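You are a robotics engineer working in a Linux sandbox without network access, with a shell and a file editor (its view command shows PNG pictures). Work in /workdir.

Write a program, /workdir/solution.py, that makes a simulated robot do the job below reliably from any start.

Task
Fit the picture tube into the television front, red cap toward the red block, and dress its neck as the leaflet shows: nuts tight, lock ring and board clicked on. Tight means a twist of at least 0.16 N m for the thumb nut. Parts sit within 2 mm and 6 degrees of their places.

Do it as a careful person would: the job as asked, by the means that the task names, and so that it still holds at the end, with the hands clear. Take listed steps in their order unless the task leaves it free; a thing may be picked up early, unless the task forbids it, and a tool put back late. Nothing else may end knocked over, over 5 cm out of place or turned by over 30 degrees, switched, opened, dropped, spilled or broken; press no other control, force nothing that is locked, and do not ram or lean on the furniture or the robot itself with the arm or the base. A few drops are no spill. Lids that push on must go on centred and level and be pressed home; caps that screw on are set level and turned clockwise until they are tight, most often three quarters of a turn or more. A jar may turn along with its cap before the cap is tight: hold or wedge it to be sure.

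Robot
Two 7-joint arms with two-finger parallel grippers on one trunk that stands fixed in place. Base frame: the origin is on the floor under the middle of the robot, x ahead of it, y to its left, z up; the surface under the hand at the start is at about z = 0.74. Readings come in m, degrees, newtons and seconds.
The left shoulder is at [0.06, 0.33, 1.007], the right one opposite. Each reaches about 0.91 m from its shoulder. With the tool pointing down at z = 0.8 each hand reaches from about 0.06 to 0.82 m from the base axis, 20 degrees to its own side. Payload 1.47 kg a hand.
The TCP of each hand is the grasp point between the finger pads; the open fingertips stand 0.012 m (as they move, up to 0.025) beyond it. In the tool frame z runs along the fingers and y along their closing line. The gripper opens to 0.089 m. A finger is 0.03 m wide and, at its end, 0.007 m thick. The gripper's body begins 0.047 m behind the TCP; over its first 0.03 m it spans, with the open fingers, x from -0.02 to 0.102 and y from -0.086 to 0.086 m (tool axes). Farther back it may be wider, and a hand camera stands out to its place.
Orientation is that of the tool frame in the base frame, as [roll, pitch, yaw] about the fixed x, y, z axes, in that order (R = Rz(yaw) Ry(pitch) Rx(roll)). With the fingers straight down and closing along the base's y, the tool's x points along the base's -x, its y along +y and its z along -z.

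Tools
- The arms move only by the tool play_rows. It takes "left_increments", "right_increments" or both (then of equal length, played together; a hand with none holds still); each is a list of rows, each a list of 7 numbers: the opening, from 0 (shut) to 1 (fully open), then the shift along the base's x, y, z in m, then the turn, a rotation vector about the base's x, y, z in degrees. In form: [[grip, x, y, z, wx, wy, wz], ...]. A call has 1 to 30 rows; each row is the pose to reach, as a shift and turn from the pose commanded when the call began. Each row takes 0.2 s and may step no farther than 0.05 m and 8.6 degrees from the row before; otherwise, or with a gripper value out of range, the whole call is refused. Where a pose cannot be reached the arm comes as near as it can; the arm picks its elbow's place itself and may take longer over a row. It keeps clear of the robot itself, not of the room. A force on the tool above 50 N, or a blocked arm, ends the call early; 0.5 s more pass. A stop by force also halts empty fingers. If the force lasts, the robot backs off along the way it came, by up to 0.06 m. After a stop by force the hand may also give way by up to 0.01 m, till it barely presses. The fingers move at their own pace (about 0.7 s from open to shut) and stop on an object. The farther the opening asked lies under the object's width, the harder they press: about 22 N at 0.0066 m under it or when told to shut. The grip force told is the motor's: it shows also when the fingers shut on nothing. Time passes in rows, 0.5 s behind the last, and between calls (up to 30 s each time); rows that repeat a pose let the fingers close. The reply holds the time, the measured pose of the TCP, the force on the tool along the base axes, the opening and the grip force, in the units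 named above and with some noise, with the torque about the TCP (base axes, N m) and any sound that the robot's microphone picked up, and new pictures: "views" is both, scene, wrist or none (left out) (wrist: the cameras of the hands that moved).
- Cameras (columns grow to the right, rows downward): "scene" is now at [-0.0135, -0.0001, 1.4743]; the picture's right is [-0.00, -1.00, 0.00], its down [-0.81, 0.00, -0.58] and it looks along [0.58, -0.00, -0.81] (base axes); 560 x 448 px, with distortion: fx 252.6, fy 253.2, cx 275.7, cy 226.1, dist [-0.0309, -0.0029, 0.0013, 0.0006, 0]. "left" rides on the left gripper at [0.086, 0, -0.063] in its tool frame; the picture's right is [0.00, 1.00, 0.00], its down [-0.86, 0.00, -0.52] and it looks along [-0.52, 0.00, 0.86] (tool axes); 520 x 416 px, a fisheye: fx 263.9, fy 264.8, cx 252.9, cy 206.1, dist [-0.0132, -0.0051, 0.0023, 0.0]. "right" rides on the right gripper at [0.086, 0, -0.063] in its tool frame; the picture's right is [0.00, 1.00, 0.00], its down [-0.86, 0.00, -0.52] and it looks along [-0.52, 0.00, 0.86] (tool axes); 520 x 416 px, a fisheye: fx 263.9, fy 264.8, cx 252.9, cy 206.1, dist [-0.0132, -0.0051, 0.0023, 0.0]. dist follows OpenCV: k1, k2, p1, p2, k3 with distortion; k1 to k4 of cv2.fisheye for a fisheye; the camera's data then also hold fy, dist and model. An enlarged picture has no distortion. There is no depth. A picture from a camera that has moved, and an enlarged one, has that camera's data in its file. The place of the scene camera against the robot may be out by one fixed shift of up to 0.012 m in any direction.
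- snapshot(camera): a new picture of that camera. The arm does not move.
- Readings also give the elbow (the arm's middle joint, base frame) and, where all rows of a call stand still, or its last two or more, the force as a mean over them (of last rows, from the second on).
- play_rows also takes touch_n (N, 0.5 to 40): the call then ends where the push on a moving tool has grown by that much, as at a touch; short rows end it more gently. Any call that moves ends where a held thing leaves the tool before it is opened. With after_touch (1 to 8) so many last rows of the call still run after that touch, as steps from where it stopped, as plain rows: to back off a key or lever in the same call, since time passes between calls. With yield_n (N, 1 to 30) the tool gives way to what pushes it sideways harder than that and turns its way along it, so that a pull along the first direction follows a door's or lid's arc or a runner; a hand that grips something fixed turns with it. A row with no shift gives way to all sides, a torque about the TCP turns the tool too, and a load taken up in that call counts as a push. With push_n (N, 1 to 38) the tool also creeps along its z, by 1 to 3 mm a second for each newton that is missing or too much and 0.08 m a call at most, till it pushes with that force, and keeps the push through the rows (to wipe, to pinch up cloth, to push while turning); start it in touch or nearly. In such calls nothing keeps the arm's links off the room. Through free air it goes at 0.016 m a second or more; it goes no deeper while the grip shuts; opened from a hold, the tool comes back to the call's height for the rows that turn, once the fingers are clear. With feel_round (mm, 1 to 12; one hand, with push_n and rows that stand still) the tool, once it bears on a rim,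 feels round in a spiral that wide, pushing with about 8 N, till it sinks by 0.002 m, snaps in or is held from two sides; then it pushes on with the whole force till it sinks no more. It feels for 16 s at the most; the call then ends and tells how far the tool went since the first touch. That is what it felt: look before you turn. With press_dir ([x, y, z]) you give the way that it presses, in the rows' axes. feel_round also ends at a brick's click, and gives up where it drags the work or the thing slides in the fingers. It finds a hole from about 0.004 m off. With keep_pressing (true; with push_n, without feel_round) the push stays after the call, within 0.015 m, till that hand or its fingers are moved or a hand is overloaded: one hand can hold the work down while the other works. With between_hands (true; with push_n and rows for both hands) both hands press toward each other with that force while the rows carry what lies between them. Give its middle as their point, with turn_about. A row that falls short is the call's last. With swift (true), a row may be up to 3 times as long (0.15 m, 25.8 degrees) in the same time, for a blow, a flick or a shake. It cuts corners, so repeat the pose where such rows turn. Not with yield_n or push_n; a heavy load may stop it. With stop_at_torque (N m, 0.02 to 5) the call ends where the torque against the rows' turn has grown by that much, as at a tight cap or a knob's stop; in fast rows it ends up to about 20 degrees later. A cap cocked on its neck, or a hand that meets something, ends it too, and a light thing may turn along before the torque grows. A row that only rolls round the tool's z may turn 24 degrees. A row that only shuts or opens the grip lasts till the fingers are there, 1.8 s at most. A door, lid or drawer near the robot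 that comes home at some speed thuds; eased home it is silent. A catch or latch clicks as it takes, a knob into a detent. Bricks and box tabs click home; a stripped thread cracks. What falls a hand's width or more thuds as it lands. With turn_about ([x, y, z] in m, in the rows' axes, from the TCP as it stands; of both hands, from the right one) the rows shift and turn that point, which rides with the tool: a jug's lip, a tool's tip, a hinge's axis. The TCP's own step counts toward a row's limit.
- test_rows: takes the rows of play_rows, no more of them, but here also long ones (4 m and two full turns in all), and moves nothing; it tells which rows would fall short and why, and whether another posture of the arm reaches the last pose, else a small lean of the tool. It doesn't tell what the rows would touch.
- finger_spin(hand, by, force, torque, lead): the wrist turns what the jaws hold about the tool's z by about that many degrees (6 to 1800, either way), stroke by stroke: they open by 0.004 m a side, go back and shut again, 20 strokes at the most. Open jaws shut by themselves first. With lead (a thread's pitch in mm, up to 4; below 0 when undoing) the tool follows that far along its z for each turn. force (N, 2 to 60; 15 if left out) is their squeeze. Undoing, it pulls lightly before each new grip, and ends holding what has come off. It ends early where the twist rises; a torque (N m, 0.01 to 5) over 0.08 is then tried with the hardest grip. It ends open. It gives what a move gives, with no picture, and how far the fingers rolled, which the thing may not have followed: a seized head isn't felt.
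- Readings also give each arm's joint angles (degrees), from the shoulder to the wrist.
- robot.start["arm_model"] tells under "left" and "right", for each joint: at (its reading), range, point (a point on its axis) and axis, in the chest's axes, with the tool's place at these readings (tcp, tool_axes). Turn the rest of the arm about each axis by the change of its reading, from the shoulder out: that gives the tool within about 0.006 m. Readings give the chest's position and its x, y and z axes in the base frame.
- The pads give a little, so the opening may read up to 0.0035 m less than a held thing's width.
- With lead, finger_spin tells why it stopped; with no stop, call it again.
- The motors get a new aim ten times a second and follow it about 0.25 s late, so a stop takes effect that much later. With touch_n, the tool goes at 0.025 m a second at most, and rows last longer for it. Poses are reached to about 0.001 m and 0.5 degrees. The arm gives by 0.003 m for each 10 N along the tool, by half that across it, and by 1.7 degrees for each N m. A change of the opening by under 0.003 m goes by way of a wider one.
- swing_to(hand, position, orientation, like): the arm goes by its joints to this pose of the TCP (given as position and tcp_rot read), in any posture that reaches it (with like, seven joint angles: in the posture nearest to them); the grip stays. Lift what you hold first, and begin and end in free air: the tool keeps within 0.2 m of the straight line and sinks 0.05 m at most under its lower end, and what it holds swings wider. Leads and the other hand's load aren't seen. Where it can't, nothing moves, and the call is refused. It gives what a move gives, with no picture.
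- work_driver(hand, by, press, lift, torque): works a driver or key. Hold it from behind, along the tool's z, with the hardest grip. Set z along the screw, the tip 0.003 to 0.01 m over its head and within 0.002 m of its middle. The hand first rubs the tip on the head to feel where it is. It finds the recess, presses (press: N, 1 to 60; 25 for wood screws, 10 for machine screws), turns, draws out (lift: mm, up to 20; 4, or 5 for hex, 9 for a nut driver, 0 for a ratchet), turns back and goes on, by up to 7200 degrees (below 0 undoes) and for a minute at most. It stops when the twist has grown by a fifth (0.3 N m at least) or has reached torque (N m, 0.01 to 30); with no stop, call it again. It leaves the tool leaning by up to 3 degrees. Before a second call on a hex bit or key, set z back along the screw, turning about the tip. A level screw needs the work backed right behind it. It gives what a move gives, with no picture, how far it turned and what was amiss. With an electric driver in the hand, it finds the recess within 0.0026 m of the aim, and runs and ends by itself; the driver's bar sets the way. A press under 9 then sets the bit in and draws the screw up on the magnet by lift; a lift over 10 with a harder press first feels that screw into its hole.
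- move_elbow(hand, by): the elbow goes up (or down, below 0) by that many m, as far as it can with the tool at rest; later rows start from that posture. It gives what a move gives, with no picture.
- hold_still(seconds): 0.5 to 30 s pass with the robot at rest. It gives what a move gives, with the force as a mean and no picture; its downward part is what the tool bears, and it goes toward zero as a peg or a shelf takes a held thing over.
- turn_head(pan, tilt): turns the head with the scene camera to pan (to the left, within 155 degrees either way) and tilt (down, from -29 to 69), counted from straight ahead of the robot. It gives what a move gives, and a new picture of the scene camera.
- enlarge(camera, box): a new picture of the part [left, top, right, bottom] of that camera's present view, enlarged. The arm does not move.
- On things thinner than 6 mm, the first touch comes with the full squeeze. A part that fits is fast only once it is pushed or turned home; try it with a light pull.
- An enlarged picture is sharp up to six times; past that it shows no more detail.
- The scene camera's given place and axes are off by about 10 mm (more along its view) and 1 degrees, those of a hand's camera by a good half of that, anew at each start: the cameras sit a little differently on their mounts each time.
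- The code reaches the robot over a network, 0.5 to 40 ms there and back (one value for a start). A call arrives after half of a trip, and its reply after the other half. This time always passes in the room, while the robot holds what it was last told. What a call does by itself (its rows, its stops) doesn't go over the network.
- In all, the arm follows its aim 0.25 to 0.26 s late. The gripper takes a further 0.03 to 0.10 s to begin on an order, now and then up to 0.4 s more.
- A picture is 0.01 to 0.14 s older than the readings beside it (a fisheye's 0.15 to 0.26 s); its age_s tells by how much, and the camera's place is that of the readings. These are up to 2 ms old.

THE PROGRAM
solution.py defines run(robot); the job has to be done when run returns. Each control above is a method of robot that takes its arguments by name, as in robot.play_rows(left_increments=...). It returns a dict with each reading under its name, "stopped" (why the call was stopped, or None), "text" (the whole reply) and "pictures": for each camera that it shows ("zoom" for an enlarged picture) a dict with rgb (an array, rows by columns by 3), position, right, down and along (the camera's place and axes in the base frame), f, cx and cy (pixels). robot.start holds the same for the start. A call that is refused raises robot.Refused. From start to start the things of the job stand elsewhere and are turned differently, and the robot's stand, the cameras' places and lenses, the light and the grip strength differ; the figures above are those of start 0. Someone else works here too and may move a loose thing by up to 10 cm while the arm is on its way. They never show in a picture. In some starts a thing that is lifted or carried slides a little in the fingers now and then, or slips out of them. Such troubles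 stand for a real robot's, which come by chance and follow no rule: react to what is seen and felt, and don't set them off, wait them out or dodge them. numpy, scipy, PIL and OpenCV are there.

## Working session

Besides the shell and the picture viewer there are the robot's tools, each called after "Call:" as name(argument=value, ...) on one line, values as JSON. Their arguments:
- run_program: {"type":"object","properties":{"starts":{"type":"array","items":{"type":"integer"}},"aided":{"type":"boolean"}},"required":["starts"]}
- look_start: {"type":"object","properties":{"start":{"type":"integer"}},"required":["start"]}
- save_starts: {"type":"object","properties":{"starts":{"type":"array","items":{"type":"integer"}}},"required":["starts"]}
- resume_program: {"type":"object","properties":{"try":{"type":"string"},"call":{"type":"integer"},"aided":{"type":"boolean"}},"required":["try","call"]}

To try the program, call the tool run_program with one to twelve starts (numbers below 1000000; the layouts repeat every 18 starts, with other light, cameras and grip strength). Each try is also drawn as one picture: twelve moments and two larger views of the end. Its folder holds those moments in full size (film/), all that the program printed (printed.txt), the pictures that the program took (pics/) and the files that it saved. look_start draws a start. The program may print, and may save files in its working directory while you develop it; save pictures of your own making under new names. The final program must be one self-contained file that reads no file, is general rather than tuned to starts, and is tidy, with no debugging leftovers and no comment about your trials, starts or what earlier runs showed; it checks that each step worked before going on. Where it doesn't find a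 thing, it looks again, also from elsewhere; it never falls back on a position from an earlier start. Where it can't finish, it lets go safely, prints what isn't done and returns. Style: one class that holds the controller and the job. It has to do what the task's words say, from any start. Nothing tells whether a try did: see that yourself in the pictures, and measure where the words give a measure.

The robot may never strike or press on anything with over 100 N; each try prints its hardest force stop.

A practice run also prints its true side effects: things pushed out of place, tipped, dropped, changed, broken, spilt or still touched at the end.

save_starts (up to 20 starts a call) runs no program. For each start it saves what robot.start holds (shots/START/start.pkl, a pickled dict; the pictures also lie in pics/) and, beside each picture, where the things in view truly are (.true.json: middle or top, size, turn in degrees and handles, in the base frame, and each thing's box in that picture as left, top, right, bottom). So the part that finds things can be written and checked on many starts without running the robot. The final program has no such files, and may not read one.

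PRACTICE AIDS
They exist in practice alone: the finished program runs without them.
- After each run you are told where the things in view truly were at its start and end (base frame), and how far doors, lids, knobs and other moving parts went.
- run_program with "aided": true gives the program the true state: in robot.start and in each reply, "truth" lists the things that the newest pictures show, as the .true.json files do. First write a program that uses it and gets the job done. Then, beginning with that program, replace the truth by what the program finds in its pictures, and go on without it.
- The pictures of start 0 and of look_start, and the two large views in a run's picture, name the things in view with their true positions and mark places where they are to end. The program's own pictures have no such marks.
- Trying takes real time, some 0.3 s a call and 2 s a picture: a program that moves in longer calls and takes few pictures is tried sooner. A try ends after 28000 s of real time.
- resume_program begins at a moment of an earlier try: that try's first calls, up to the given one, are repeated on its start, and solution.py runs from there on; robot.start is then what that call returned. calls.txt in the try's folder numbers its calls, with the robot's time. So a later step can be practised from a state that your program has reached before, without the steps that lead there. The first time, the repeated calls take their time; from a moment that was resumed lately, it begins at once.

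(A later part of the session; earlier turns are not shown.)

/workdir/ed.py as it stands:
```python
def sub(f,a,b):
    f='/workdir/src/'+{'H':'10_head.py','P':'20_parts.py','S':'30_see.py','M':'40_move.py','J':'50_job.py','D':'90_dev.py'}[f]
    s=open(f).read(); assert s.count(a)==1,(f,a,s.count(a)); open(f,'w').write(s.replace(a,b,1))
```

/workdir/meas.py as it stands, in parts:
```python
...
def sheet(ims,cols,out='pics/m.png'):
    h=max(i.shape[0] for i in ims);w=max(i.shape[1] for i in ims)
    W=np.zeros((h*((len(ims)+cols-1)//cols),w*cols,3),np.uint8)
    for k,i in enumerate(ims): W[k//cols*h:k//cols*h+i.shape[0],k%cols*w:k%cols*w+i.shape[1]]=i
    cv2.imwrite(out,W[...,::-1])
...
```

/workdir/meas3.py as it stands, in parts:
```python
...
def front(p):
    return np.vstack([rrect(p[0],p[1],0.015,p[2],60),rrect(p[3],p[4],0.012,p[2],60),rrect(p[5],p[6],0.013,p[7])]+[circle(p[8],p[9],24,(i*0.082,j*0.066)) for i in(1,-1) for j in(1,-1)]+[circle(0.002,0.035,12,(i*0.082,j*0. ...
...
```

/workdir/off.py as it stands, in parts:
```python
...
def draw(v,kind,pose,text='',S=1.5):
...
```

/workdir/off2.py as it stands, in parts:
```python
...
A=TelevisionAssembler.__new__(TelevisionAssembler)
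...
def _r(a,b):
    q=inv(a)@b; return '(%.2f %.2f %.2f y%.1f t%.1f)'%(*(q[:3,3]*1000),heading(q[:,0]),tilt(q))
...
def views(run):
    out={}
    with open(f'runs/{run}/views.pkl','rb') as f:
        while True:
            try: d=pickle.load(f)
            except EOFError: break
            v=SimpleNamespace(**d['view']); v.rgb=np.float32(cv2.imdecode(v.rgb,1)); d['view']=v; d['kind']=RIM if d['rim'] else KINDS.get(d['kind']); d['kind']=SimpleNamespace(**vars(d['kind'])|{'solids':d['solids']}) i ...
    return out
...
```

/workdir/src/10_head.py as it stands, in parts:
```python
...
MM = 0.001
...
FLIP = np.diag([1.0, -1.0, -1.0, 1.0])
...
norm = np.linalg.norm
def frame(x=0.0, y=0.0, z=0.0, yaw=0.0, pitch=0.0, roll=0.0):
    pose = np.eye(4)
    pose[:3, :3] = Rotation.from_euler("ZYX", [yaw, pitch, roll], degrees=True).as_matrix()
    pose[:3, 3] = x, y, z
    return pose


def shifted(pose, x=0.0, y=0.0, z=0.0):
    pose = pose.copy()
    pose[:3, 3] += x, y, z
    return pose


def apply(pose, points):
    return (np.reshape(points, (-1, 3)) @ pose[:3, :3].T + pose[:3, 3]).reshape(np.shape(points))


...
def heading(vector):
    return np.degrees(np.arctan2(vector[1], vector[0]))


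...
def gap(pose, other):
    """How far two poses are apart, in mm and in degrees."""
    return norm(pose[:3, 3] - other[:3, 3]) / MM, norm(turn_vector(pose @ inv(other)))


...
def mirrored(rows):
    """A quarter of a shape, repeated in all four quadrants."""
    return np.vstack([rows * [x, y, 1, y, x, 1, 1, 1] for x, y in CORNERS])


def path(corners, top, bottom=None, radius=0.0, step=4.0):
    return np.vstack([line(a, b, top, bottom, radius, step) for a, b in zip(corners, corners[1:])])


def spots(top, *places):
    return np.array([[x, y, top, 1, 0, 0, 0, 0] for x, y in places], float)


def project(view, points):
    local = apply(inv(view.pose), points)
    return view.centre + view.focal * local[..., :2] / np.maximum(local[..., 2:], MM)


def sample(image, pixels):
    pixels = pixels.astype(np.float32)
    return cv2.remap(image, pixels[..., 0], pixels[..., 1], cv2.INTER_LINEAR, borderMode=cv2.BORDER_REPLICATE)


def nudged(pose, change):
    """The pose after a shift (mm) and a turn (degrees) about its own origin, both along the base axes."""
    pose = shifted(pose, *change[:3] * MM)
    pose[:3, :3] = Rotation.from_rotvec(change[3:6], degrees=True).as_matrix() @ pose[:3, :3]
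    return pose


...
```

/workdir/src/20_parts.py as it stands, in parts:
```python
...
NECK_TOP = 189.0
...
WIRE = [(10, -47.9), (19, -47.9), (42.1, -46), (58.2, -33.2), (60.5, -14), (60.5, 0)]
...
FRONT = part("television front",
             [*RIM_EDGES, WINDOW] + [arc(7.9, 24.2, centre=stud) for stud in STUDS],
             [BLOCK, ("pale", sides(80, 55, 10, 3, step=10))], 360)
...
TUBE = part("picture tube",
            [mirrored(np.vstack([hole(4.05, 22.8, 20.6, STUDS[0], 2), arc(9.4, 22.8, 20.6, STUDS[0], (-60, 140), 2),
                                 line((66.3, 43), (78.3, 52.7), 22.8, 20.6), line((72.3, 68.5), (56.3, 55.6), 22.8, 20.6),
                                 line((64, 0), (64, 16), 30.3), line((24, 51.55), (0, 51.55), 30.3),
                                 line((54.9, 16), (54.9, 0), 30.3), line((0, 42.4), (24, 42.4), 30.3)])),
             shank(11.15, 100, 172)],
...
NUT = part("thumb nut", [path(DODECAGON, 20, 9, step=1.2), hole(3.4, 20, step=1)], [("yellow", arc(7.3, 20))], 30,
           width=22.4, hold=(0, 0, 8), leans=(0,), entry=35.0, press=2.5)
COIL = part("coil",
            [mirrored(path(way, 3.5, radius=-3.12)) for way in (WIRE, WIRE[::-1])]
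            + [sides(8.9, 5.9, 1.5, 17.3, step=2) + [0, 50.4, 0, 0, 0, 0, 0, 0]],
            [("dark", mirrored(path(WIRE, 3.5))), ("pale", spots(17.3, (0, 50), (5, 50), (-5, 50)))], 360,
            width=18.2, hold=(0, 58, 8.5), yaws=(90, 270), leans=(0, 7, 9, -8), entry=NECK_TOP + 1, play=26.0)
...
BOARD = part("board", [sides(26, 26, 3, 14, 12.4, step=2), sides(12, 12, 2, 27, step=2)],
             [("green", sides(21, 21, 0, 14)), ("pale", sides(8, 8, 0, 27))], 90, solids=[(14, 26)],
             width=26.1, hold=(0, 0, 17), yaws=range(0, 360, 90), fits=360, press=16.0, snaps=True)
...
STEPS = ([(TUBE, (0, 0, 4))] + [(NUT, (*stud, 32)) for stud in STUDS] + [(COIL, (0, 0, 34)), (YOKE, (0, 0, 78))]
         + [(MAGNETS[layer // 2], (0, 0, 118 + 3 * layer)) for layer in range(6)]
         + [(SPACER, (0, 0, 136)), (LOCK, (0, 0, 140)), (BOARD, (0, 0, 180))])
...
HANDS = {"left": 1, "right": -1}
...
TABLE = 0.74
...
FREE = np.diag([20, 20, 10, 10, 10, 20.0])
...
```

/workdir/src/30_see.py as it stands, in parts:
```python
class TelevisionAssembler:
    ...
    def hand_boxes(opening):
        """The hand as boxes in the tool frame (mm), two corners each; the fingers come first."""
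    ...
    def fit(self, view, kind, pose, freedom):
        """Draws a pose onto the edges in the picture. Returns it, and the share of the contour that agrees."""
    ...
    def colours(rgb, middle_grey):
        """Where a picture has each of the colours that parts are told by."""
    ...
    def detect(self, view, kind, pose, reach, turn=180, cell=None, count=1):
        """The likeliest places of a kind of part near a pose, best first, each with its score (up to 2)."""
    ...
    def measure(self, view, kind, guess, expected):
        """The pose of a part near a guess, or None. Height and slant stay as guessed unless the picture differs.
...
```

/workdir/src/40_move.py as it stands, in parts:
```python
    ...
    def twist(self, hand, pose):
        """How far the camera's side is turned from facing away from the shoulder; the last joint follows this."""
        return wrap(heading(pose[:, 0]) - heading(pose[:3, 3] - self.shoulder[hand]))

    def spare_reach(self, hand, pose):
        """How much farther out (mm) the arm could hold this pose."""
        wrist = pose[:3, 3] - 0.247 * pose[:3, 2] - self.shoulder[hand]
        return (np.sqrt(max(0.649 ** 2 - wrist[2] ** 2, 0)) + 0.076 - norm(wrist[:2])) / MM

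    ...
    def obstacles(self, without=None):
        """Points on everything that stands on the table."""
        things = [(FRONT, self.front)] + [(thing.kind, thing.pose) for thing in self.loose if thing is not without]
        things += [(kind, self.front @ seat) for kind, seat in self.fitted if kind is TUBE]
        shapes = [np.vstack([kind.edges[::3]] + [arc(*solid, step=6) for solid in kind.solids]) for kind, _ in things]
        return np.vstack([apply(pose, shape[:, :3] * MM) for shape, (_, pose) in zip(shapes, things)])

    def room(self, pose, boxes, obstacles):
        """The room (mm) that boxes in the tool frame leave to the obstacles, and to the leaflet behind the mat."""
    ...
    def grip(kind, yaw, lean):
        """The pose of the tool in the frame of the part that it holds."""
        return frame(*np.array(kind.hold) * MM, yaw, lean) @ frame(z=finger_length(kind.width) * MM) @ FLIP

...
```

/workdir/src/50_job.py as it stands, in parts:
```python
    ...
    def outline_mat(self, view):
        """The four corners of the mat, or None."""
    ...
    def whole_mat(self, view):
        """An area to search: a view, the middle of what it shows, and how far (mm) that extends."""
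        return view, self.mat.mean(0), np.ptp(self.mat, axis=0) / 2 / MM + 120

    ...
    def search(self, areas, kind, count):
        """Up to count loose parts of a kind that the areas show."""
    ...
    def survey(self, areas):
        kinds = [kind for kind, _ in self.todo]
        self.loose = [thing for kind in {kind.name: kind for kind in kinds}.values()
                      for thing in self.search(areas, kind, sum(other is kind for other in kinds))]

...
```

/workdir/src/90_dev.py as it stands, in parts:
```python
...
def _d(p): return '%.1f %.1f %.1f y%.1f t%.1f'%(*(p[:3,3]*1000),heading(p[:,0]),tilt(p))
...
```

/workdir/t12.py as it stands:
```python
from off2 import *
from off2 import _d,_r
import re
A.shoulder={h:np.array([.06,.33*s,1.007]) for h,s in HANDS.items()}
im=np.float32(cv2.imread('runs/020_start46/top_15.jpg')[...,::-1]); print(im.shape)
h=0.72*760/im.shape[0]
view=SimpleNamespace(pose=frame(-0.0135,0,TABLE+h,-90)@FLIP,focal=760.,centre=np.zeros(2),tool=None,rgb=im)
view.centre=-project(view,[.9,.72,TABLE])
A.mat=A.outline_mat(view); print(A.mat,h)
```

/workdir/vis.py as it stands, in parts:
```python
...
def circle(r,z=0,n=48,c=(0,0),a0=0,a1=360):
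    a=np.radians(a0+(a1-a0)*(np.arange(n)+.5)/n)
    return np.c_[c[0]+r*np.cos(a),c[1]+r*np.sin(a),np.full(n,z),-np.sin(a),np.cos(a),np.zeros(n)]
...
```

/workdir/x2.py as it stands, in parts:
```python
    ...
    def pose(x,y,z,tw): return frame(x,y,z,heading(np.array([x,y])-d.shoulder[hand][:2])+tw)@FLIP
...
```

View /workdir/runs/020_start46/top_15.jpg

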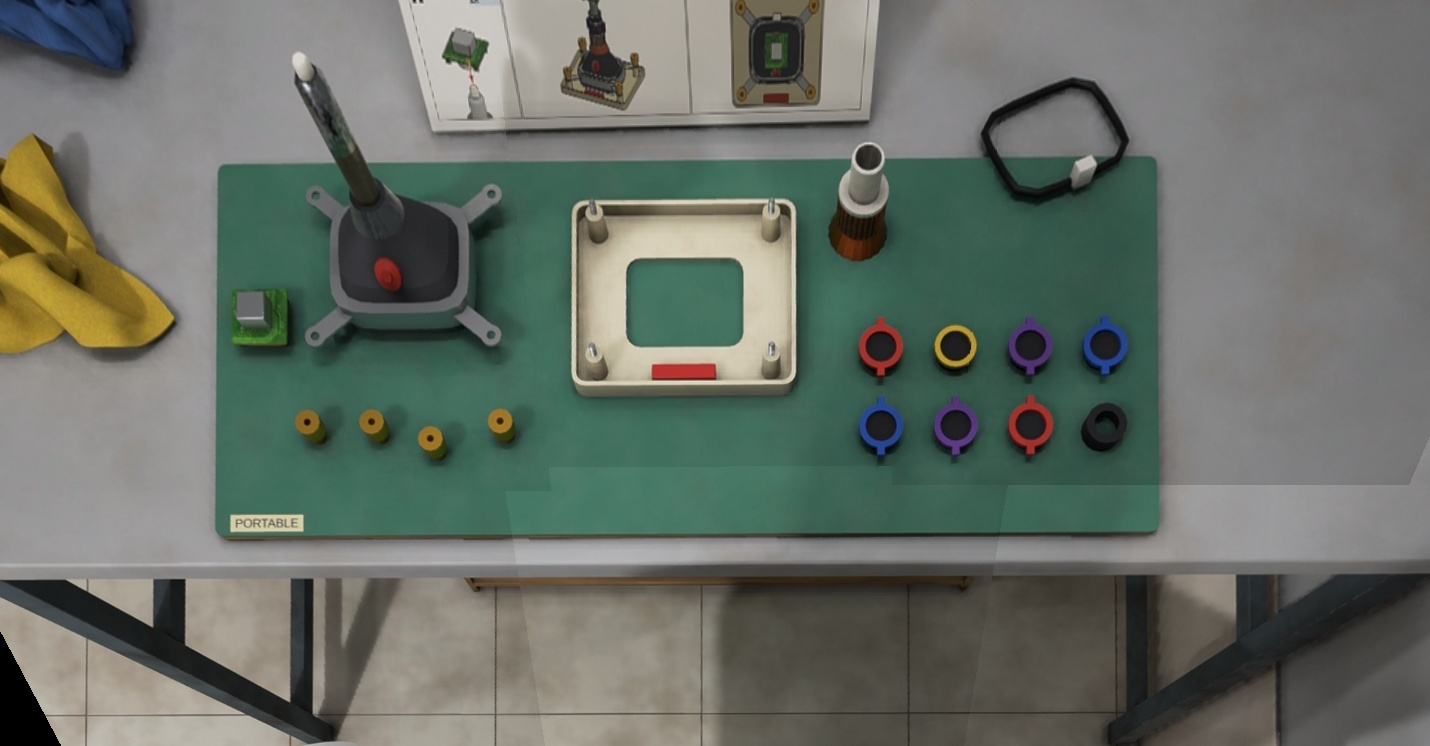

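```bash
cd /workdir; cat >> t12.py <<'E'
A.front=frame(z=TABLE); A.fitted=[]; A.todo=list(STEPS); A.note_search=lambda *a:None; A.load=None
fr=A.search([A.whole_mat(view)],FRONT,1)[0].pose; A.front=fr
A.survey([A.whole_mat(view)])
true=frame(.6148,.0652,.7468,-89.9); shift=(true-fr)[:3,3]; print(shift)
A.front=true; A.mat+=shift[:2]
for t in A.loose: t.pose=shifted(t.pose,*shift); print(t.kind.name,_d(t.pose))
A.aim={h:frame(0.3, 0.47 * s, TABLE + 0.33) @ FLIP for h,s in HANDS.items()}
A.loose=[t for t in A.loose if t.kind not in (TUBE,NUT)]
A.fitted=[(TUBE,frame(0,0,.004))]
pickle.dump((A.front,A.mat,[(t.kind.name,t.pose) for t in A.loose]),open('l10.pkl','wb'))
th=[t for t in A.loose if t.kind is COIL][0]
seats=[frame(0.001,-0.0005,.034)]
obs=A.obstacles(th); boxes=A.hand_boxes(COIL.width+16)
for hand in HANDS:
  for yaw in COIL.yaws:
    for lean in COIL.leans:
        g=A.grip(COIL,yaw,lean); p=th.pose@g; q=A.front@seats[0]@g
        print(hand,yaw,lean,'pick spare %.0f tw %.0f'%(A.spare_reach(hand,p),A.twist(hand,p)),np.round(A.room(p,boxes,obs)),'| seat spare %.0f hi %.0f tw %.0f'%(A.spare_reach(hand,q),A.spare_reach(hand,shifted(q,z=.166)),A.twist(hand,q)),np.round(A.room(q,boxes,obs)))
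E
python t12.py
```

```text
(746, 1430, 3)
[[ 0.74  0.51]
 [ 0.75 -0.4 ]
 [ 0.39 -0.4 ]
 [ 0.38  0.51]] 0.7335120643431634
[0.01 0.01 0.01]
picture tube 634.9 327.9 746.8 y-90.0 t0.0
thumb nut 472.5 303.7 746.8 y-15.0 t0.0
thumb nut 488.9 237.9 746.8 y-15.0 t0.0
thumb nut 487.3 418.9 746.8 y-15.0 t0.0
thumb nut 487.3 359.7 746.8 y-15.0 t0.0
coil 766.1 -288.3 746.8 y-68.4 t0.0
yoke 684.7 -99.3 746.8 y0.0 t0.0
purple ring 490.6 -191.4 754.8 y0.0 t0.0
purple ring 566.2 -262.2 754.8 y0.0 t0.0
red ring 564.6 -120.7 754.8 y0.0 t0.0
red ring 490.6 -262.2 754.8 y0.0 t0.0
blue ring 490.6 -120.7 754.8 y0.0 t0.0
blue ring 567.9 -334.6 754.8 y0.0 t0.0
spacer 566.2 -191.4 754.8 y0.0 t0.0
lock ring 492.2 -334.6 746.8 y0.0 t0.0
board 592.6 468.3 746.8 y0.0 t0.0
left 90 0 pick spare -242 tw 60 [ 100. -132.] | seat spare 55 hi 19 tw 24 [-9. 24.]
left 90 7 pick spare -259 tw 60 [ 100. -145.] | seat spare 25 hi -10 tw 23 [ 8. 11.]
left 90 9 pick spare -264 tw 60 [ 100. -148.] | seat spare 16 hi -19 tw 23 [9. 8.]
left 90 -8 pick spare -223 tw 60 [ 100. -117.] | seat spare 90 hi 55 tw 24 [-15.  41.]
left 270 0 pick spare -242 tw -120 [100. -73.] | seat spare 55 hi 19 tw -156 [-21.  85.]
left 270 7 pick spare -225 tw -120 [100. -64.] | seat spare 86 hi 50 tw -156 [-21. 100.]
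left 270 9 pick spare -221 tw -120 [100. -63.] | seat spare 94 hi 59 tw -156 [-21. 101.]
left 270 -8 pick spare -261 tw -120 [100. -88.] | seat spare 21 hi -15 tw -157 [-21.  69.]
right 90 0 pick spare -38 tw 17 [ 100. -132.] | seat spare -5 hi -42 tw -33 [-9. 24.]
right 90 7 pick spare -70 tw 17 [ 100. -145.] | seat spare -33 hi -69 tw -33 [ 8. 11.]
right 90 9 pick spare -79 tw 17 [ 100. -148.] | seat spare -41 hi -76 tw -33 [9. 8.]
right 90 -8 pick spare -2 tw 17 [ 100. -117.] | seat spare 26 hi -9 tw -33 [-15.  41.]
right 270 0 pick spare -38 tw -163 [100. -73.] | seat spare -5 hi -42 tw 147 [-21.  85.]
right 270 7 pick spare -6 tw -163 [100. -64.] | seat spare 22 hi -13 tw 147 [-21. 100.]
right 270 9 pick spare 3 tw -163 [100. -63.] | seat spare 30 hi -5 tw 147 [-21. 101.]
right 270 -8 pick spare -74 tw -163 [100. -88.] | seat spare -37 hi -73 tw 147 [-21.  69.]
```

```bash
cd /workdir; cp -r src src_020; python - <<'E'
from ed import sub
sub('P','''            [("dark", mirrored(path(WIRE, 3.5))), ("pale", spots(17.3, (0, 50), (5, 50), (-5, 50)))], 360,
            width=18.2, hold=(0, 58, 8.5), yaws=(90, 270), leans=(0, 7, 9, -8), entry=NECK_TOP + 1, play=26.0)''',
'''            [("dark", mirrored(path(WIRE, 3.5))), ("dark", spots(3.5, (0, -47.9), (4, -47.9), (-4, -47.9))),
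             ("pale", spots(17.3, (0, 50), (5, 50), (-5, 50)))], 360,
            width=18.2, hold=(0, 58, 8.5), yaws=(90, 270), leans=(0, 7, 9, -8, 16, -16, 24, -24),
            entry=NECK_TOP + 1, play=26.0)''')
E
python t12.py | sed -n 6,40p; ls runs/*/top_*.jpg; cat t5.py
```

```text
[0.01 0.01 0.01]
picture tube 634.9 327.9 746.8 y-90.0 t0.0
thumb nut 472.5 303.7 746.8 y-15.0 t0.0
thumb nut 488.9 237.9 746.8 y-15.0 t0.0
thumb nut 487.3 418.9 746.8 y-15.0 t0.0
thumb nut 487.3 359.7 746.8 y-15.0 t0.0
coil 766.1 -288.3 746.8 y-68.4 t0.0
yoke 684.7 -99.3 746.8 y0.0 t0.0
purple ring 490.6 -191.4 754.8 y0.0 t0.0
purple ring 566.2 -262.2 754.8 y0.0 t0.0
red ring 564.6 -120.7 754.8 y0.0 t0.0
red ring 490.6 -262.2 754.8 y0.0 t0.0
blue ring 490.6 -120.7 754.8 y0.0 t0.0
blue ring 567.9 -334.6 754.8 y0.0 t0.0
spacer 566.2 -191.4 754.8 y0.0 t0.0
lock ring 492.2 -334.6 746.8 y0.0 t0.0
board 592.6 468.3 746.8 y0.0 t0.0
left 90 0 pick spare -242 tw 60 [ 100. -132.] | seat spare 55 hi 19 tw 24 [-9. 24.]
left 90 7 pick spare -259 tw 60 [ 100. -145.] | seat spare 25 hi -10 tw 23 [ 8. 11.]
left 90 9 pick spare -264 tw 60 [ 100. -148.] | seat spare 16 hi -19 tw 23 [9. 8.]
left 90 -8 pick spare -223 tw 60 [ 100. -117.] | seat spare 90 hi 55 tw 24 [-15.  41.]
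left 90 16 pick spare -281 tw 59 [ 100. -159.] | seat spare -13 hi -46 tw 23 [10. -6.]
left 90 -16 pick spare -206 tw 60 [ 100. -100.] | seat spare 124 hi 91 tw 24 [-15.  59.]
left 90 24 pick spare -301 tw 59 [ 100. -178.] | seat spare -46 hi -75 tw 23 [ 10. -25.]
left 90 -24 pick spare -191 tw 60 [100. -82.] | seat spare 156 hi 127 tw 24 [-18.  78.]
left 270 0 pick spare -242 tw -120 [100. -73.] | seat spare 55 hi 19 tw -156 [-21.  85.]
left 270 7 pick spare -225 tw -120 [100. -64.] | seat spare 86 hi 50 tw -156 [-21. 100.]
left 270 9 pick spare -221 tw -120 [100. -63.] | seat spare 94 hi 59 tw -156 [-21. 101.]
left 270 -8 pick spare -261 tw -120 [100. -88.] | seat spare 21 hi -15 tw -157 [-21.  69.]
left 270 16 pick spare -206 tw -120 [100. -63.] | seat spare 124 hi 91 tw -156 [-21. 102.]
left 270 -16 pick spare -281 tw -121 [ 100. -108.] | seat spare -13 hi -46 tw -157 [-21.  52.]
left 270 24 pick spare -191 tw -120 [100. -61.] | seat spare 156 hi 127 tw -156 [-18. 103.]
left 270 -24 pick spare -301 tw -121 [ 100. -128.] | seat spare -46 hi -75 tw -157 [-12.  32.]
right 90 0 pick spare -38 tw 17 [ 100. -132.] | seat spare -5 hi -42 tw -33 [-9. 24.]
right 90 7 pick spare -70 tw 17 [ 100. -145.] | seat spare -33 hi -69 tw -33 [ 8. 11.]
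runs/016_start3/top_13.jpg
runs/017_start3/top_13.jpg
runs/017_start3/top_88.jpg
runs/018_start18/top_14.jpg
runs/018_start21/top_13.jpg
runs/018_start21/top_972.jpg
runs/018_start22/top_15.jpg
runs/018_start26/top_13.jpg
runs/018_start28/top_13.jpg
runs/018_start31/top_1003.jpg
runs/018_start31/top_1031.jpg
runs/018_start31/top_1063.jpg
runs/018_start31/top_1092.jpg
runs/018_start31/top_1118.jpg
runs/018_start31/top_1150.jpg
runs/018_start31/top_13.jpg
runs/018_start31/top_660.jpg
runs/020_start43/top_14.jpg
runs/020_start43/top_552.jpg
runs/020_start46/top_15.jpg
from off2 import *
from off2 import _d,_r
for run in ('018_start31','018_start21','018_start22','017_start3'):
  V=views(run)
  for i,d in V.items():
    if d.kind is None or d.kind.name!='coil': continue
    print(run[4:],i,'H' if d.held else ' ','old',_r(d.guess,d.pose),end=' ')
    exp=d.held or d.guess[2,3]>0.77
    A.note=lambda view,kind,guess,score,kept,ks,free,fs,pose: print('sc %.2f'%score,'%.2f %.2f'%(ks,fs),'F' if pose is free else ' ',_r(guess,pose),_d(pose))
    A.measure(d.view,COIL,d.guess,exp)
```

```bash
cd /workdir; cat > t13.py <<'E'
from off2 import *
from off2 import _d,_r
import glob
ims=[]
for f in sorted(glob.glob('runs/*/top_1?.jpg')):
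    im=np.float32(cv2.imread(f)[...,::-1])
    h=0.72*760/im.shape[0]
    view=SimpleNamespace(pose=frame(-0.0135,0,TABLE+h,-90)@FLIP,focal=760.,centre=np.zeros(2),tool=None,rgb=im)
    view.centre=-project(view,[.9,.72,TABLE])
    A.mat=A.outline_mat(view); A.front=frame(z=TABLE); A.fitted=[]; A.note_search=lambda *a:None
    p=A.search([A.whole_mat(view)],COIL,1)[0].pose
    a=A.detect(view,COIL,p,10,15)[0]; b=A.detect(view,COIL,p@frame(yaw=180),10,15)[0]
    print(f,_d(a[0]),'%.2f flipped %.2f'%(a[1],b[1]))
    c=project(view,p[:3,3]).astype(int); crop=cv2.getRectSubPix(np.uint8(im),(180,180),(int(c[0]),int(c[1])))
    m=A.colours(np.float32(crop),np.median(im[::4,::4].max(-1))+1)
    o=np.zeros_like(crop); o[m['pale']]=(200,200,200); o[m['dark']]=(0,0,255)
    t=cv2.resize(np.hstack([crop,o]),None,fx=1.44,fy=1.44)
    for q in project(view,apply(a[0],np.array([[0,50,17.3],[0,-47.9,3.5]])*MM))-c+90: cv2.circle(t,tuple(np.int32(q*1.44).tolist()),3,(255,0,0),-1)
    ims.append(t)
sheet(ims,3)
E
python t13.py
```

```text
runs/016_start3/top_13.jpg 561.8 -415.3 740.0 y61.2 t0.0 1.68 flipped 1.49
runs/017_start3/top_13.jpg 561.7 -414.2 740.0 y65.0 t0.0 1.68 flipped 1.43
runs/018_start18/top_14.jpg 586.3 -344.2 740.0 y-151.2 t0.0 1.67 flipped 1.24
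runs/018_start21/top_13.jpg 589.0 -438.6 740.0 y64.8 t0.0 1.62 flipped 1.36
runs/018_start22/top_15.jpg 641.7 -173.6 740.0 y-122.4 t0.0 1.75 flipped 1.35
runs/018_start26/top_13.jpg 513.1 -113.6 740.0 y-10.8 t0.0 1.76 flipped 1.32
runs/018_start28/top_13.jpg 756.4 -269.6 740.0 y111.4 t0.0 1.62 flipped 1.60
runs/018_start31/top_13.jpg 635.6 -247.4 740.0 y-158.6 t0.0 1.67 flipped 1.43
runs/020_start43/top_14.jpg 619.5 -303.9 740.0 y-82.8 t0.0 1.75 flipped 1.37
runs/020_start46/top_15.jpg 757.9 -295.4 740.0 y-68.4 t0.0 1.66 flipped 1.64
```

View /workdir/pics/m.png

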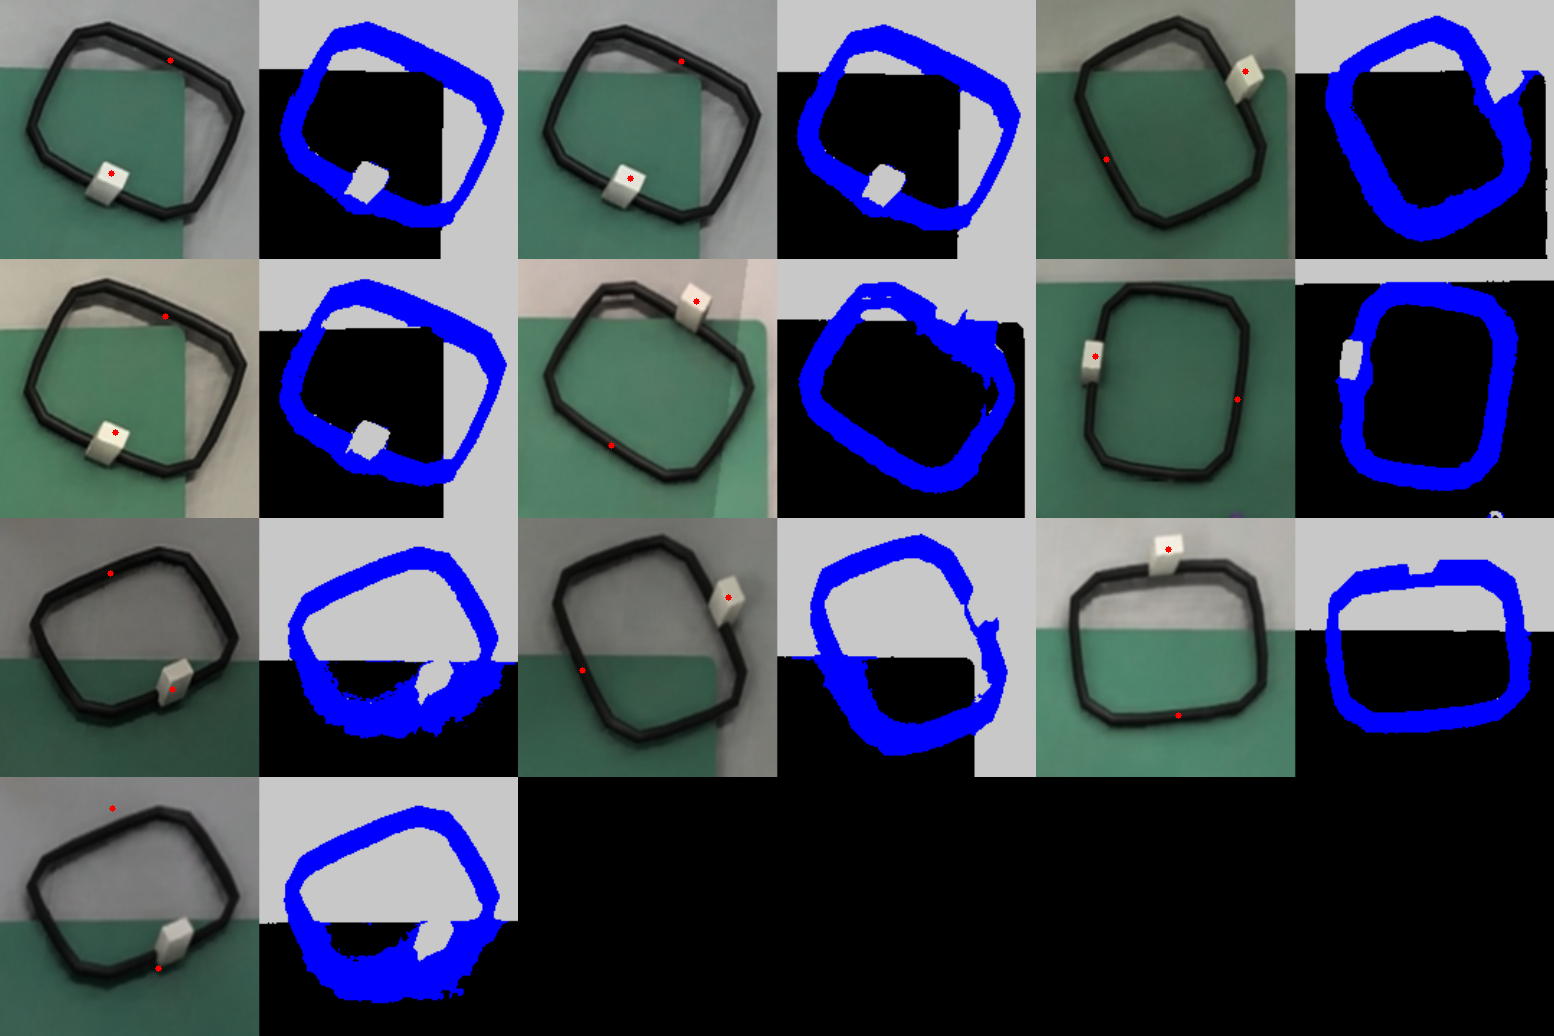

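```bash
cd /workdir; python - <<'E'
from ed import sub
sub('P','''            [("dark", mirrored(path(WIRE, 3.5))), ("dark", spots(3.5, (0, -47.9), (4, -47.9), (-4, -47.9))),
             ("pale", spots(17.3, (0, 50), (5, 50), (-5, 50)))], 360,''',
'''            [("dark", mirrored(path(WIRE, 3.5))), ("pale", spots(17.3, (0, 50), (5, 50), (-5, 50)))], 360,''')
sub('S','''            found.append((pose @ frame(x, y, 0, turns[i, j]), float(scores[i, j])))
''','''            place = pose @ frame(x, y, 0, turns[i, j])
            if kind is COIL and turn == 180:
                place = max(place, place @ frame(yaw=180), key=lambda way: self.wire_gap(view, way))
            found.append((place, float(scores[i, j])))
''')
sub('S','''    @staticmethod
    def traces(view, pose):''','''    @staticmethod
    def wire_gap(view, pose):
        """How clearly the coil's black wire is broken where a pose has the clip; the outline leaves two ways open."""
        across = np.array([[(x, y, 3.5) for y in range(35, 62)] for x in range(-10, 11, 2)]) * MM
        return sample(view.rgb, project(view, apply(pose, across))).max(-1).min(1).max()

    @staticmethod
    def traces(view, pose):''')
E
sed -i "s/print(f,_d(a\[0\]),'%.2f flipped %.2f'%(a\[1\],b\[1\]))/print(f,_d(a[0]),'%.2f flipped %.2f'%(a[1],b[1]),A.wire_gap(view,p),A.wire_gap(view,p@frame(yaw=180)))/" t13.py; python t13.py
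cat > t14.py <<'E'
from off2 import *
from off2 import _d,_r
import glob
C={}
for run in ('017_start3','018_start18','018_start21','018_start22','018_start26','018_start28','018_start31','020_start43'):
  try: V=views(run)
  except Exception as e: print(run,e); continue
  for i,d in V.items():
    if d.kind is None or d.kind.name!='coil': continue
    mode='held' if d.held else 'seat' if d.guess[2,3]>0.77 else 'loose'
    C[(run[4:],i)]=(mode,d)
    if mode=='loose':
        p=A.detect(d.view,COIL,frame(*d.guess[:2,3],0.7468,heading(d.guess[:,0])),28,180)[0][0]
        print(run,i,mode,_d(d.guess),'|',_d(p),A.wire_gap(d.view,p),A.wire_gap(d.view,p@frame(yaw=180)))
    else: print(run,i,mode)
pickle.dump({k:(m,dict(view=vars(d.view)|{'rgb':np.uint8(d.view.rgb)},guess=d.guess,pose=d.pose)) for k,(m,d) in C.items()},open('/tmp/coils.pkl','wb'))
E
python t14.py
```

```text
runs/016_start3/top_13.jpg 561.8 -415.3 740.0 y61.2 t0.0 1.67 flipped 1.63 59.964844 11.964844
runs/017_start3/top_13.jpg 561.7 -414.2 740.0 y65.0 t0.0 1.67 flipped 1.62 71.08984 10.875
runs/018_start18/top_14.jpg 586.3 -344.2 740.0 y-151.2 t0.0 1.67 flipped 1.12 58.001953 14.375
runs/018_start21/top_13.jpg 589.0 -438.6 740.0 y64.8 t0.0 1.61 flipped 1.57 48.570312 11.7265625
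runs/018_start22/top_15.jpg 641.7 -173.6 740.0 y-122.4 t0.0 1.75 flipped 1.21 54.945312 14.71875
runs/018_start26/top_13.jpg 513.1 -113.6 740.0 y-10.8 t0.0 1.76 flipped 1.21 55.53125 18.375
runs/018_start28/top_13.jpg 756.4 -269.6 740.0 y111.4 t0.0 1.61 flipped 1.62 14.87207 8.076172
runs/018_start31/top_13.jpg 635.6 -247.4 740.0 y-158.6 t0.0 1.67 flipped 1.49 64.4375 14.203125
runs/020_start43/top_14.jpg 619.5 -303.9 740.0 y-82.8 t0.0 1.75 flipped 1.21 59.039062 17.296875
runs/020_start46/top_15.jpg 757.9 -295.4 740.0 y119.1 t0.0 1.64 flipped 1.66 23.730469 11.09375
017_start3 43 loose 569.1 -421.3 747.8 y64.8 t0.0 | 569.9 -400.3 746.8 y64.8 t0.0 24.375 22.625
017_start3 44 loose 306.6 139.2 747.8 y179.8 t0.0 | 306.6 139.2 746.8 y179.8 t0.0 22.12207 4.314453
017_start3 45 held
017_start3 47 seat
018_start21 33 loose 582.8 -418.6 747.1 y61.2 t0.0 | 569.9 -402.0 746.8 y64.8 t0.0 21.0 20.160156
018_start21 34 loose 282.9 17.8 746.8 y180.0 t0.0 | 282.9 17.8 746.8 y180.0 t0.0 35.25 6.625
018_start21 35 held
018_start21 36 loose 535.0 192.6 746.8 y-0.2 t0.0 | 535.0 192.6 746.8 y-0.2 t0.0 36.2666 6.0
018_start21 37 held
018_start21 39 held
018_start21 41 held
018_start21 42 loose 533.9 192.2 746.8 y0.4 t0.0 | 533.9 192.2 746.8 y0.4 t0.0 27.28125 5.9316406
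018_start21 43 held
018_start21 45 seat
018_start22 35 loose 610.1 -202.7 746.9 y-122.4 t0.0 | 610.7 -196.5 746.8 y-122.4 t0.0 72.9375 22.575195
018_start22 36 loose 341.1 142.2 746.9 y-135.1 t0.0 | 345.0 134.4 746.8 y-127.9 t0.0 24.538086 7.2226562
018_start22 37 held
018_start22 38 loose 566.0 341.5 746.9 y-0.1 t0.0 | 566.0 338.8 746.8 y-0.1 t0.0 46.5625 11.9375
018_start22 39 held
018_start22 41 seat
018_start31 39 loose 622.6 -265.8 746.7 y-158.4 t0.0 | 618.1 -246.8 746.8 y-162.0 t0.0 37.064453 9.53125
018_start31 40 held
018_start31 42 held
018_start31 44 held
018_start31 46 held
018_start31 48 loose 399.0 152.6 746.7 y-74.9 t0.0 | 412.8 164.9 746.8 y-10.1 t0.0 88.59375 62.89453
018_start31 49 loose 512.2 178.8 746.7 y-118.8 t0.0 | 542.4 193.7 746.8 y57.6 t0.0 121.69141 33.737305
018_start31 50 loose 512.2 178.8 746.7 y-118.8 t0.0 | 540.0 195.0 746.8 y57.6 t0.0 124.51367 34.0
018_start31 51 loose 512.2 178.8 746.7 y-118.8 t0.0 | 538.7 192.6 746.8 y57.6 t0.0 111.02539 28.125
018_start31 52 loose 512.2 178.8 746.7 y-118.8 t0.0 | 540.0 195.0 746.8 y57.6 t0.0 116.34766 29.1875
018_start31 53 loose 512.2 178.8 746.7 y-118.8 t0.0 | 540.0 195.0 746.8 y57.6 t0.0 124.0 32.481445
018_start31 54 loose 512.2 178.8 746.7 y-118.8 t0.0 | 540.0 195.0 746.8 y57.6 t0.0 123.0625 32.65625
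020_start43 35 loose 599.3 -319.2 746.8 y-82.8 t0.0 | 593.1 -314.4 746.8 y-82.8 t0.0 70.0 6.1875
020_start43 36 loose 593.5 -312.6 746.6 y-84.1 t1.2 | 607.2 -311.1 746.8 y-84.1 t0.0 55.75 45.375
020_start43 37 loose 596.7 -314.3 739.0 y-80.6 t5.3 | 607.2 -309.8 746.8 y92.2 t0.0 50.59375 33.283203
020_start43 38 held
020_start43 39 held
020_start43 41 held
020_start43 43 held
020_start43 45 seat
020_start43 47 seat
020_start43 48 seat
020_start43 49 held
020_start43 50 held
020_start43 52 seat
```

```bash
cd /workdir; python - <<'E'
from ed import sub
sub('S','''            place = pose @ frame(x, y, 0, turns[i, j])
            if kind is COIL and turn == 180:
                place = max(place, place @ frame(yaw=180), key=lambda way: self.wire_gap(view, way))
            found.append((place, float(scores[i, j])))
''','''            found.append((pose @ frame(x, y, 0, turns[i, j]), float(scores[i, j])))
''')
sub('S','''        pose = self.measure(view, kind, guess, expected)
        if kind is BOARD and pose is not None and not expected:
            return max((pose @ frame(yaw=yaw) for yaw in range(0, 360, 90)), key=lambda pose: self.traces(view, pose))
        return pose
''','''        pose = self.measure(view, kind, guess, expected)
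        return pose if expected or pose is None else self.orient(view, kind, pose)

    def orient(self, view, kind, pose):
        """The outlines of board and coil fit in several ways; the printed traces and the clip tell which is right."""
        step, clue = (90, self.traces) if kind is BOARD else (180 if kind is COIL else 360, self.wire_gap)
        return max((pose @ frame(yaw=yaw) for yaw in range(0, 360, step)), key=lambda way: clue(view, way))
''')
sub('S','''"""How clearly the coil's black wire is broken where a pose has the clip; the outline leaves two ways open."""''','''"""How clearly the coil's black wire is broken where a pose has the clip."""''')
sub('S','range(35, 62)','range(41, 56)')
sub('S','''"""How well the board's printed traces agree with a pose; the outline alone leaves four ways open."""''','''"""How well the board's printed traces agree with a pose."""''')
sub('J','''            hits += [(pose, score) for pose, score in self.detect(view, kind, level, reach, count=count + len(taken))
                     if all(''','''            hits += [(self.orient(view, kind, pose), score)
                     for pose, score in self.detect(view, kind, level, reach, count=count + len(taken))
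                     if all(''')
sub('S','''    def fit(self, view, kind, pose, freedom):
        """Draws a pose onto the edges in the picture. Returns it, and the share of the contour that agrees."""''','''    def fit(self, view, kind, pose, freedom, widen=1.0):
        """Draws a pose onto the edges in the picture. Returns it, and the share of the contour that agrees."""''')
sub('S','''        for reach in np.clip(np.array(kind.reaches) / pixel, 2, 10 if kind.paint else 40):''','''        for reach in np.clip(np.array(kind.reaches) / pixel, 2, 10 if kind.paint else 40) * np.linspace(widen, 1, 5):''')
E
python t13.py
cat > t15.py <<'E'
from off2 import *
from off2 import _d,_r
C=pickle.load(open('/tmp/coils.pkl','rb'))
def load(k):
    m,d=C[k]; v=SimpleNamespace(**d['view']); v.rgb=np.float32(v.rgb); return m,v,d['guess'],d['pose']
KEYS=[k for k in C if not (k[0]=='start31' and k[1]>=48)]
if __name__=='__main__':
  T={}
  for k in KEYS:
    m,v,g,old=load(k)
    if m=='loose': g=frame(*g[:2,3],0.7468,heading(g[:,0]))
    p=A.detect(v,COIL,g,*((28,180) if m=='loose' else (9,15)))[0][0]
    rng=np.random.default_rng(1); res=[]
    for i in range(150):
        s=nudged([p,g,old][i%3] if i<90 else max(res,key=lambda r:r[1])[0],rng.normal(size=6)*[2,2,2,2,2,2])
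        res.append(A.fit(v,COIL,s,FREE,[1,2,3][(i//3)%3]))
    res.sort(key=lambda r:-r[1]); T[k]=res[0]
    print(k,m,'px %.2f'%(norm(p[:3,3]-v.pose[:3,3])/v.focal/MM),'%.2f'%res[0][1],_d(res[0][0]),'old',_r(res[0][0],old),'agree',sum(gap(r[0],res[0][0])[0]<1 and gap(r[0],res[0][0])[1]<1.5 for r in res),'%.0f %.0f'%(A.wire_gap(v,res[0][0]),A.wire_gap(v,res[0][0]@frame(yaw=180))),flush=True)
  pickle.dump(T,open('coil_truth.pkl','wb'))
E
time python t15.py
```

```text
runs/016_start3/top_13.jpg 561.8 -415.3 740.0 y61.2 t0.0 1.67 flipped 1.63 80.5 11.964844
runs/017_start3/top_13.jpg 561.7 -414.2 740.0 y65.0 t0.0 1.67 flipped 1.62 108.509766 10.875
runs/018_start18/top_14.jpg 586.3 -344.2 740.0 y-151.2 t0.0 1.67 flipped 1.12 58.001953 14.375
runs/018_start21/top_13.jpg 589.0 -438.6 740.0 y64.8 t0.0 1.61 flipped 1.57 93.69141 11.7265625
runs/018_start22/top_15.jpg 641.7 -173.6 740.0 y-122.4 t0.0 1.75 flipped 1.21 54.945312 14.71875
runs/018_start26/top_13.jpg 513.1 -113.6 740.0 y-10.8 t0.0 1.76 flipped 1.21 55.53125 18.375
runs/018_start28/top_13.jpg 756.4 -269.6 740.0 y111.4 t0.0 1.61 flipped 1.62 14.87207 8.076172
runs/018_start31/top_13.jpg 635.6 -247.4 740.0 y-158.6 t0.0 1.67 flipped 1.49 64.4375 14.203125
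runs/020_start43/top_14.jpg 619.5 -303.9 740.0 y-82.8 t0.0 1.75 flipped 1.21 59.039062 17.296875
runs/020_start46/top_15.jpg 757.9 -295.4 740.0 y119.1 t0.0 1.64 flipped 1.66 23.730469 11.09375
('start3', 43) loose px 0.63 0.87 569.7 -400.2 747.7 y66.3 t0.2 old (-0.02 0.04 0.12 y0.0 t0.2) agree 57 23 23
('start3', 44) loose px 0.48 0.90 307.1 138.0 747.6 y179.2 t1.6 old (-0.00 1.95 0.09 y-0.2 t1.6) agree 5 52 4
('start3', 45) held px 0.39 0.80 464.2 15.1 948.5 y-90.5 t0.2 old (-0.02 -0.71 -0.49 y0.0 t0.1) agree 7 69 25
('start3', 47) seat px 0.30 0.74 466.3 14.6 782.2 y-90.1 t0.3 old (0.02 -0.17 -0.40 y0.0 t0.3) agree 87 125 45
('start21', 33) loose px 0.64 0.81 569.2 -401.2 747.1 y65.0 t0.3 old (0.01 0.02 -0.06 y-0.0 t0.3) agree 61 21 20
('start21', 34) loose px 0.50 0.89 281.9 16.8 746.4 y-179.5 t0.9 old (-0.04 -0.44 0.40 y-0.1 t0.9) agree 78 53 7
('start21', 35) held px 0.39 0.75 465.0 14.4 946.3 y-93.1 t0.5 old (-4.17 9.67 2.04 y-7.5 t1.4) agree 26 80 22
('start21', 36) loose px 0.50 0.94 535.4 192.7 747.4 y-0.2 t0.3 old (-0.02 -0.35 -0.58 y-0.1 t0.3) agree 17 65 6
('start21', 37) held px 0.39 0.76 463.7 13.8 946.7 y-92.5 t0.2 old (-0.13 8.19 -0.11 y-0.2 t2.9) agree 12 88 20
('start21', 39) held px 0.42 0.80 457.1 15.5 946.7 y-91.8 t3.5 old (0.30 -0.49 -0.13 y-0.6 t0.4) agree 44 82 19
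('start21', 41) held px 0.40 0.76 465.3 13.7 946.9 y-93.1 t0.6 old (-4.27 7.37 1.29 y-7.1 t1.0) agree 15 85 22
('start21', 42) loose px 0.50 0.91 533.4 191.9 747.5 y0.3 t0.3 old (-0.07 -0.36 -0.63 y-0.1 t0.3) agree 8 69 6
('start21', 43) held px 0.39 0.75 462.0 14.6 946.5 y-92.6 t0.2 old (-0.19 1.24 -0.22 y-0.3 t0.4) agree 12 92 25
('start21', 45) seat px 0.30 0.76 462.6 15.1 780.9 y-92.6 t0.4 old (-0.00 0.00 -0.12 y-0.1 t0.4) agree 82 131 51
('start22', 35) loose px 0.61 0.90 611.3 -196.4 747.3 y-123.1 t0.1 old (-0.03 0.02 -0.47 y-0.0 t0.1) agree 56 73 25
('start22', 36) loose px 0.49 0.78 341.5 142.4 747.2 y-135.3 t0.3 old (0.06 1.62 -0.08 y0.1 t1.2) agree 52 53 6
('start22', 37) held px 0.39 0.78 511.2 170.7 947.4 y-90.6 t1.1 old (0.39 3.27 0.06 y0.0 t1.4) agree 22 80 21
('start22', 38) loose px 0.51 0.81 565.3 339.1 745.6 y-0.6 t1.3 old (0.55 0.22 1.25 y0.5 t1.3) agree 3 100 12
('start22', 39) held px 0.39 0.74 512.8 170.7 946.6 y-90.8 t0.3 old (0.12 0.49 0.00 y-0.1 t0.5) agree 54 83 19
('start22', 41) seat px 0.30 0.90 514.2 171.0 781.0 y-91.4 t0.3 old (-0.00 0.03 -0.16 y-0.0 t0.3) agree 88 158 77
('start31', 39) loose px 0.51 0.89 613.8 -242.5 745.6 y-157.9 t4.3 old (1.60 4.13 1.80 y-1.0 t2.5) agree 18 60 7
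('start31', 40) held px 0.38 0.82 476.8 168.2 946.2 y-118.0 t2.8 old (-1.66 4.37 1.97 y-1.1 t2.6) agree 33 70 15
('start31', 42) held px 0.37 0.80 472.8 169.6 945.0 y-116.2 t2.6 old (-1.66 4.33 2.10 y-1.1 t2.4) agree 42 83 18
('start31', 44) held px 0.37 0.80 472.7 168.0 943.7 y-116.3 t2.5 old (-1.68 4.34 2.28 y-1.0 t2.2) agree 33 77 15
('start31', 46) held px 0.37 0.78 472.1 168.0 944.5 y-116.1 t2.3 old (-2.26 4.80 3.55 y-0.4 t1.5) agree 30 78 16
('start43', 35) loose px 0.51 0.82 593.5 -312.5 746.9 y-84.2 t1.0 old (0.04 -0.01 -0.25 y0.0 t0.3) agree 68 85 6
('start43', 36) loose px 0.47 0.82 600.6 -311.3 748.0 y-83.3 t8.7 old (2.68 -2.77 -9.49 y2.1 t5.6) agree 30 57 10
('start43', 37) loose px 0.46 0.79 595.6 -315.3 740.7 y-81.2 t6.5 old (-0.01 -0.02 0.00 y-0.0 t0.0) agree 22 57 13
('start43', 38) held px 0.37 0.90 599.9 -312.5 781.6 y-83.6 t11.1 old (0.05 0.41 -0.66 y0.0 t1.3) agree 33 58 15
('start43', 39) held px 0.40 0.93 465.7 13.7 944.4 y-90.5 t1.3 old (0.00 0.05 0.06 y0.7 t0.5) agree 66 92 20
('start43', 41) held px 0.39 0.90 464.8 14.4 943.6 y-89.0 t3.8 old (-0.00 -0.11 -0.12 y-0.8 t0.4) agree 47 94 20
('start43', 43) held px 0.39 0.83 467.4 15.5 947.6 y-89.6 t0.6 old (0.11 0.08 -0.01 y-1.0 t0.6) agree 70 90 20
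('start43', 45) seat px 0.32 0.81 467.9 14.5 781.2 y-89.8 t0.3 old (-0.00 -0.06 -0.42 y0.0 t0.3) agree 64 147 66
('start43', 47) seat px 0.35 0.83 467.9 14.0 781.3 y-89.8 t0.2 old (0.19 -0.10 -0.54 y0.1 t0.2) agree 66 163 64
('start43', 48) seat px 0.43 0.83 467.8 14.3 781.0 y-89.8 t0.3 old (0.01 0.00 -0.20 y0.0 t0.3) agree 83 135 55
('start43', 49) held px 0.40 0.80 469.0 13.1 947.6 y-89.3 t0.9 old (0.23 0.08 -0.00 y-0.8 t0.6) agree 41 85 22
('start43', 50) held px 0.40 0.78 469.2 12.9 947.6 y-90.0 t0.9 old (0.02 -0.05 -0.01 y-0.1 t0.0) agree 36 88 21
('start43', 52) seat px 0.32 0.79 463.9 14.5 781.0 y-90.3 t0.2 old (0.00 -0.08 -0.20 y0.0 t0.2) agree 56 144 65
real	5m50.724s
user	5m46.701s
sys	0m0.256s
```

```bash
cd /workdir; cat > t16.py <<'E'
from t15 import *
from t15 import _d,_r
T=pickle.load(open('coil_truth.pkl','rb'))
m,v,g,old=load(('start43',37))
p=T[('start43',36)][0]
for w in (1,2): q,s=A.fit(v,COIL,p,FREE,w); print(s,_d(q))
ims=[draw(v,COIL,q,'37 new',780),draw(v,COIL,T[('start43',37)][0],'37 old',780)]
m,v,g,old=load(('start22',38)); ims+=[draw(v,COIL,T[('start22',38)][0],'22/38 best',780),draw(v,COIL,old,'22/38 old',780)]
sheet(ims,2)
E
python t16.py
```

```text
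0.7536231884057971 600.6 -311.6 748.0 y-83.3 t8.8
0.7681159420289855 600.6 -311.6 748.0 y-83.3 t8.8
```

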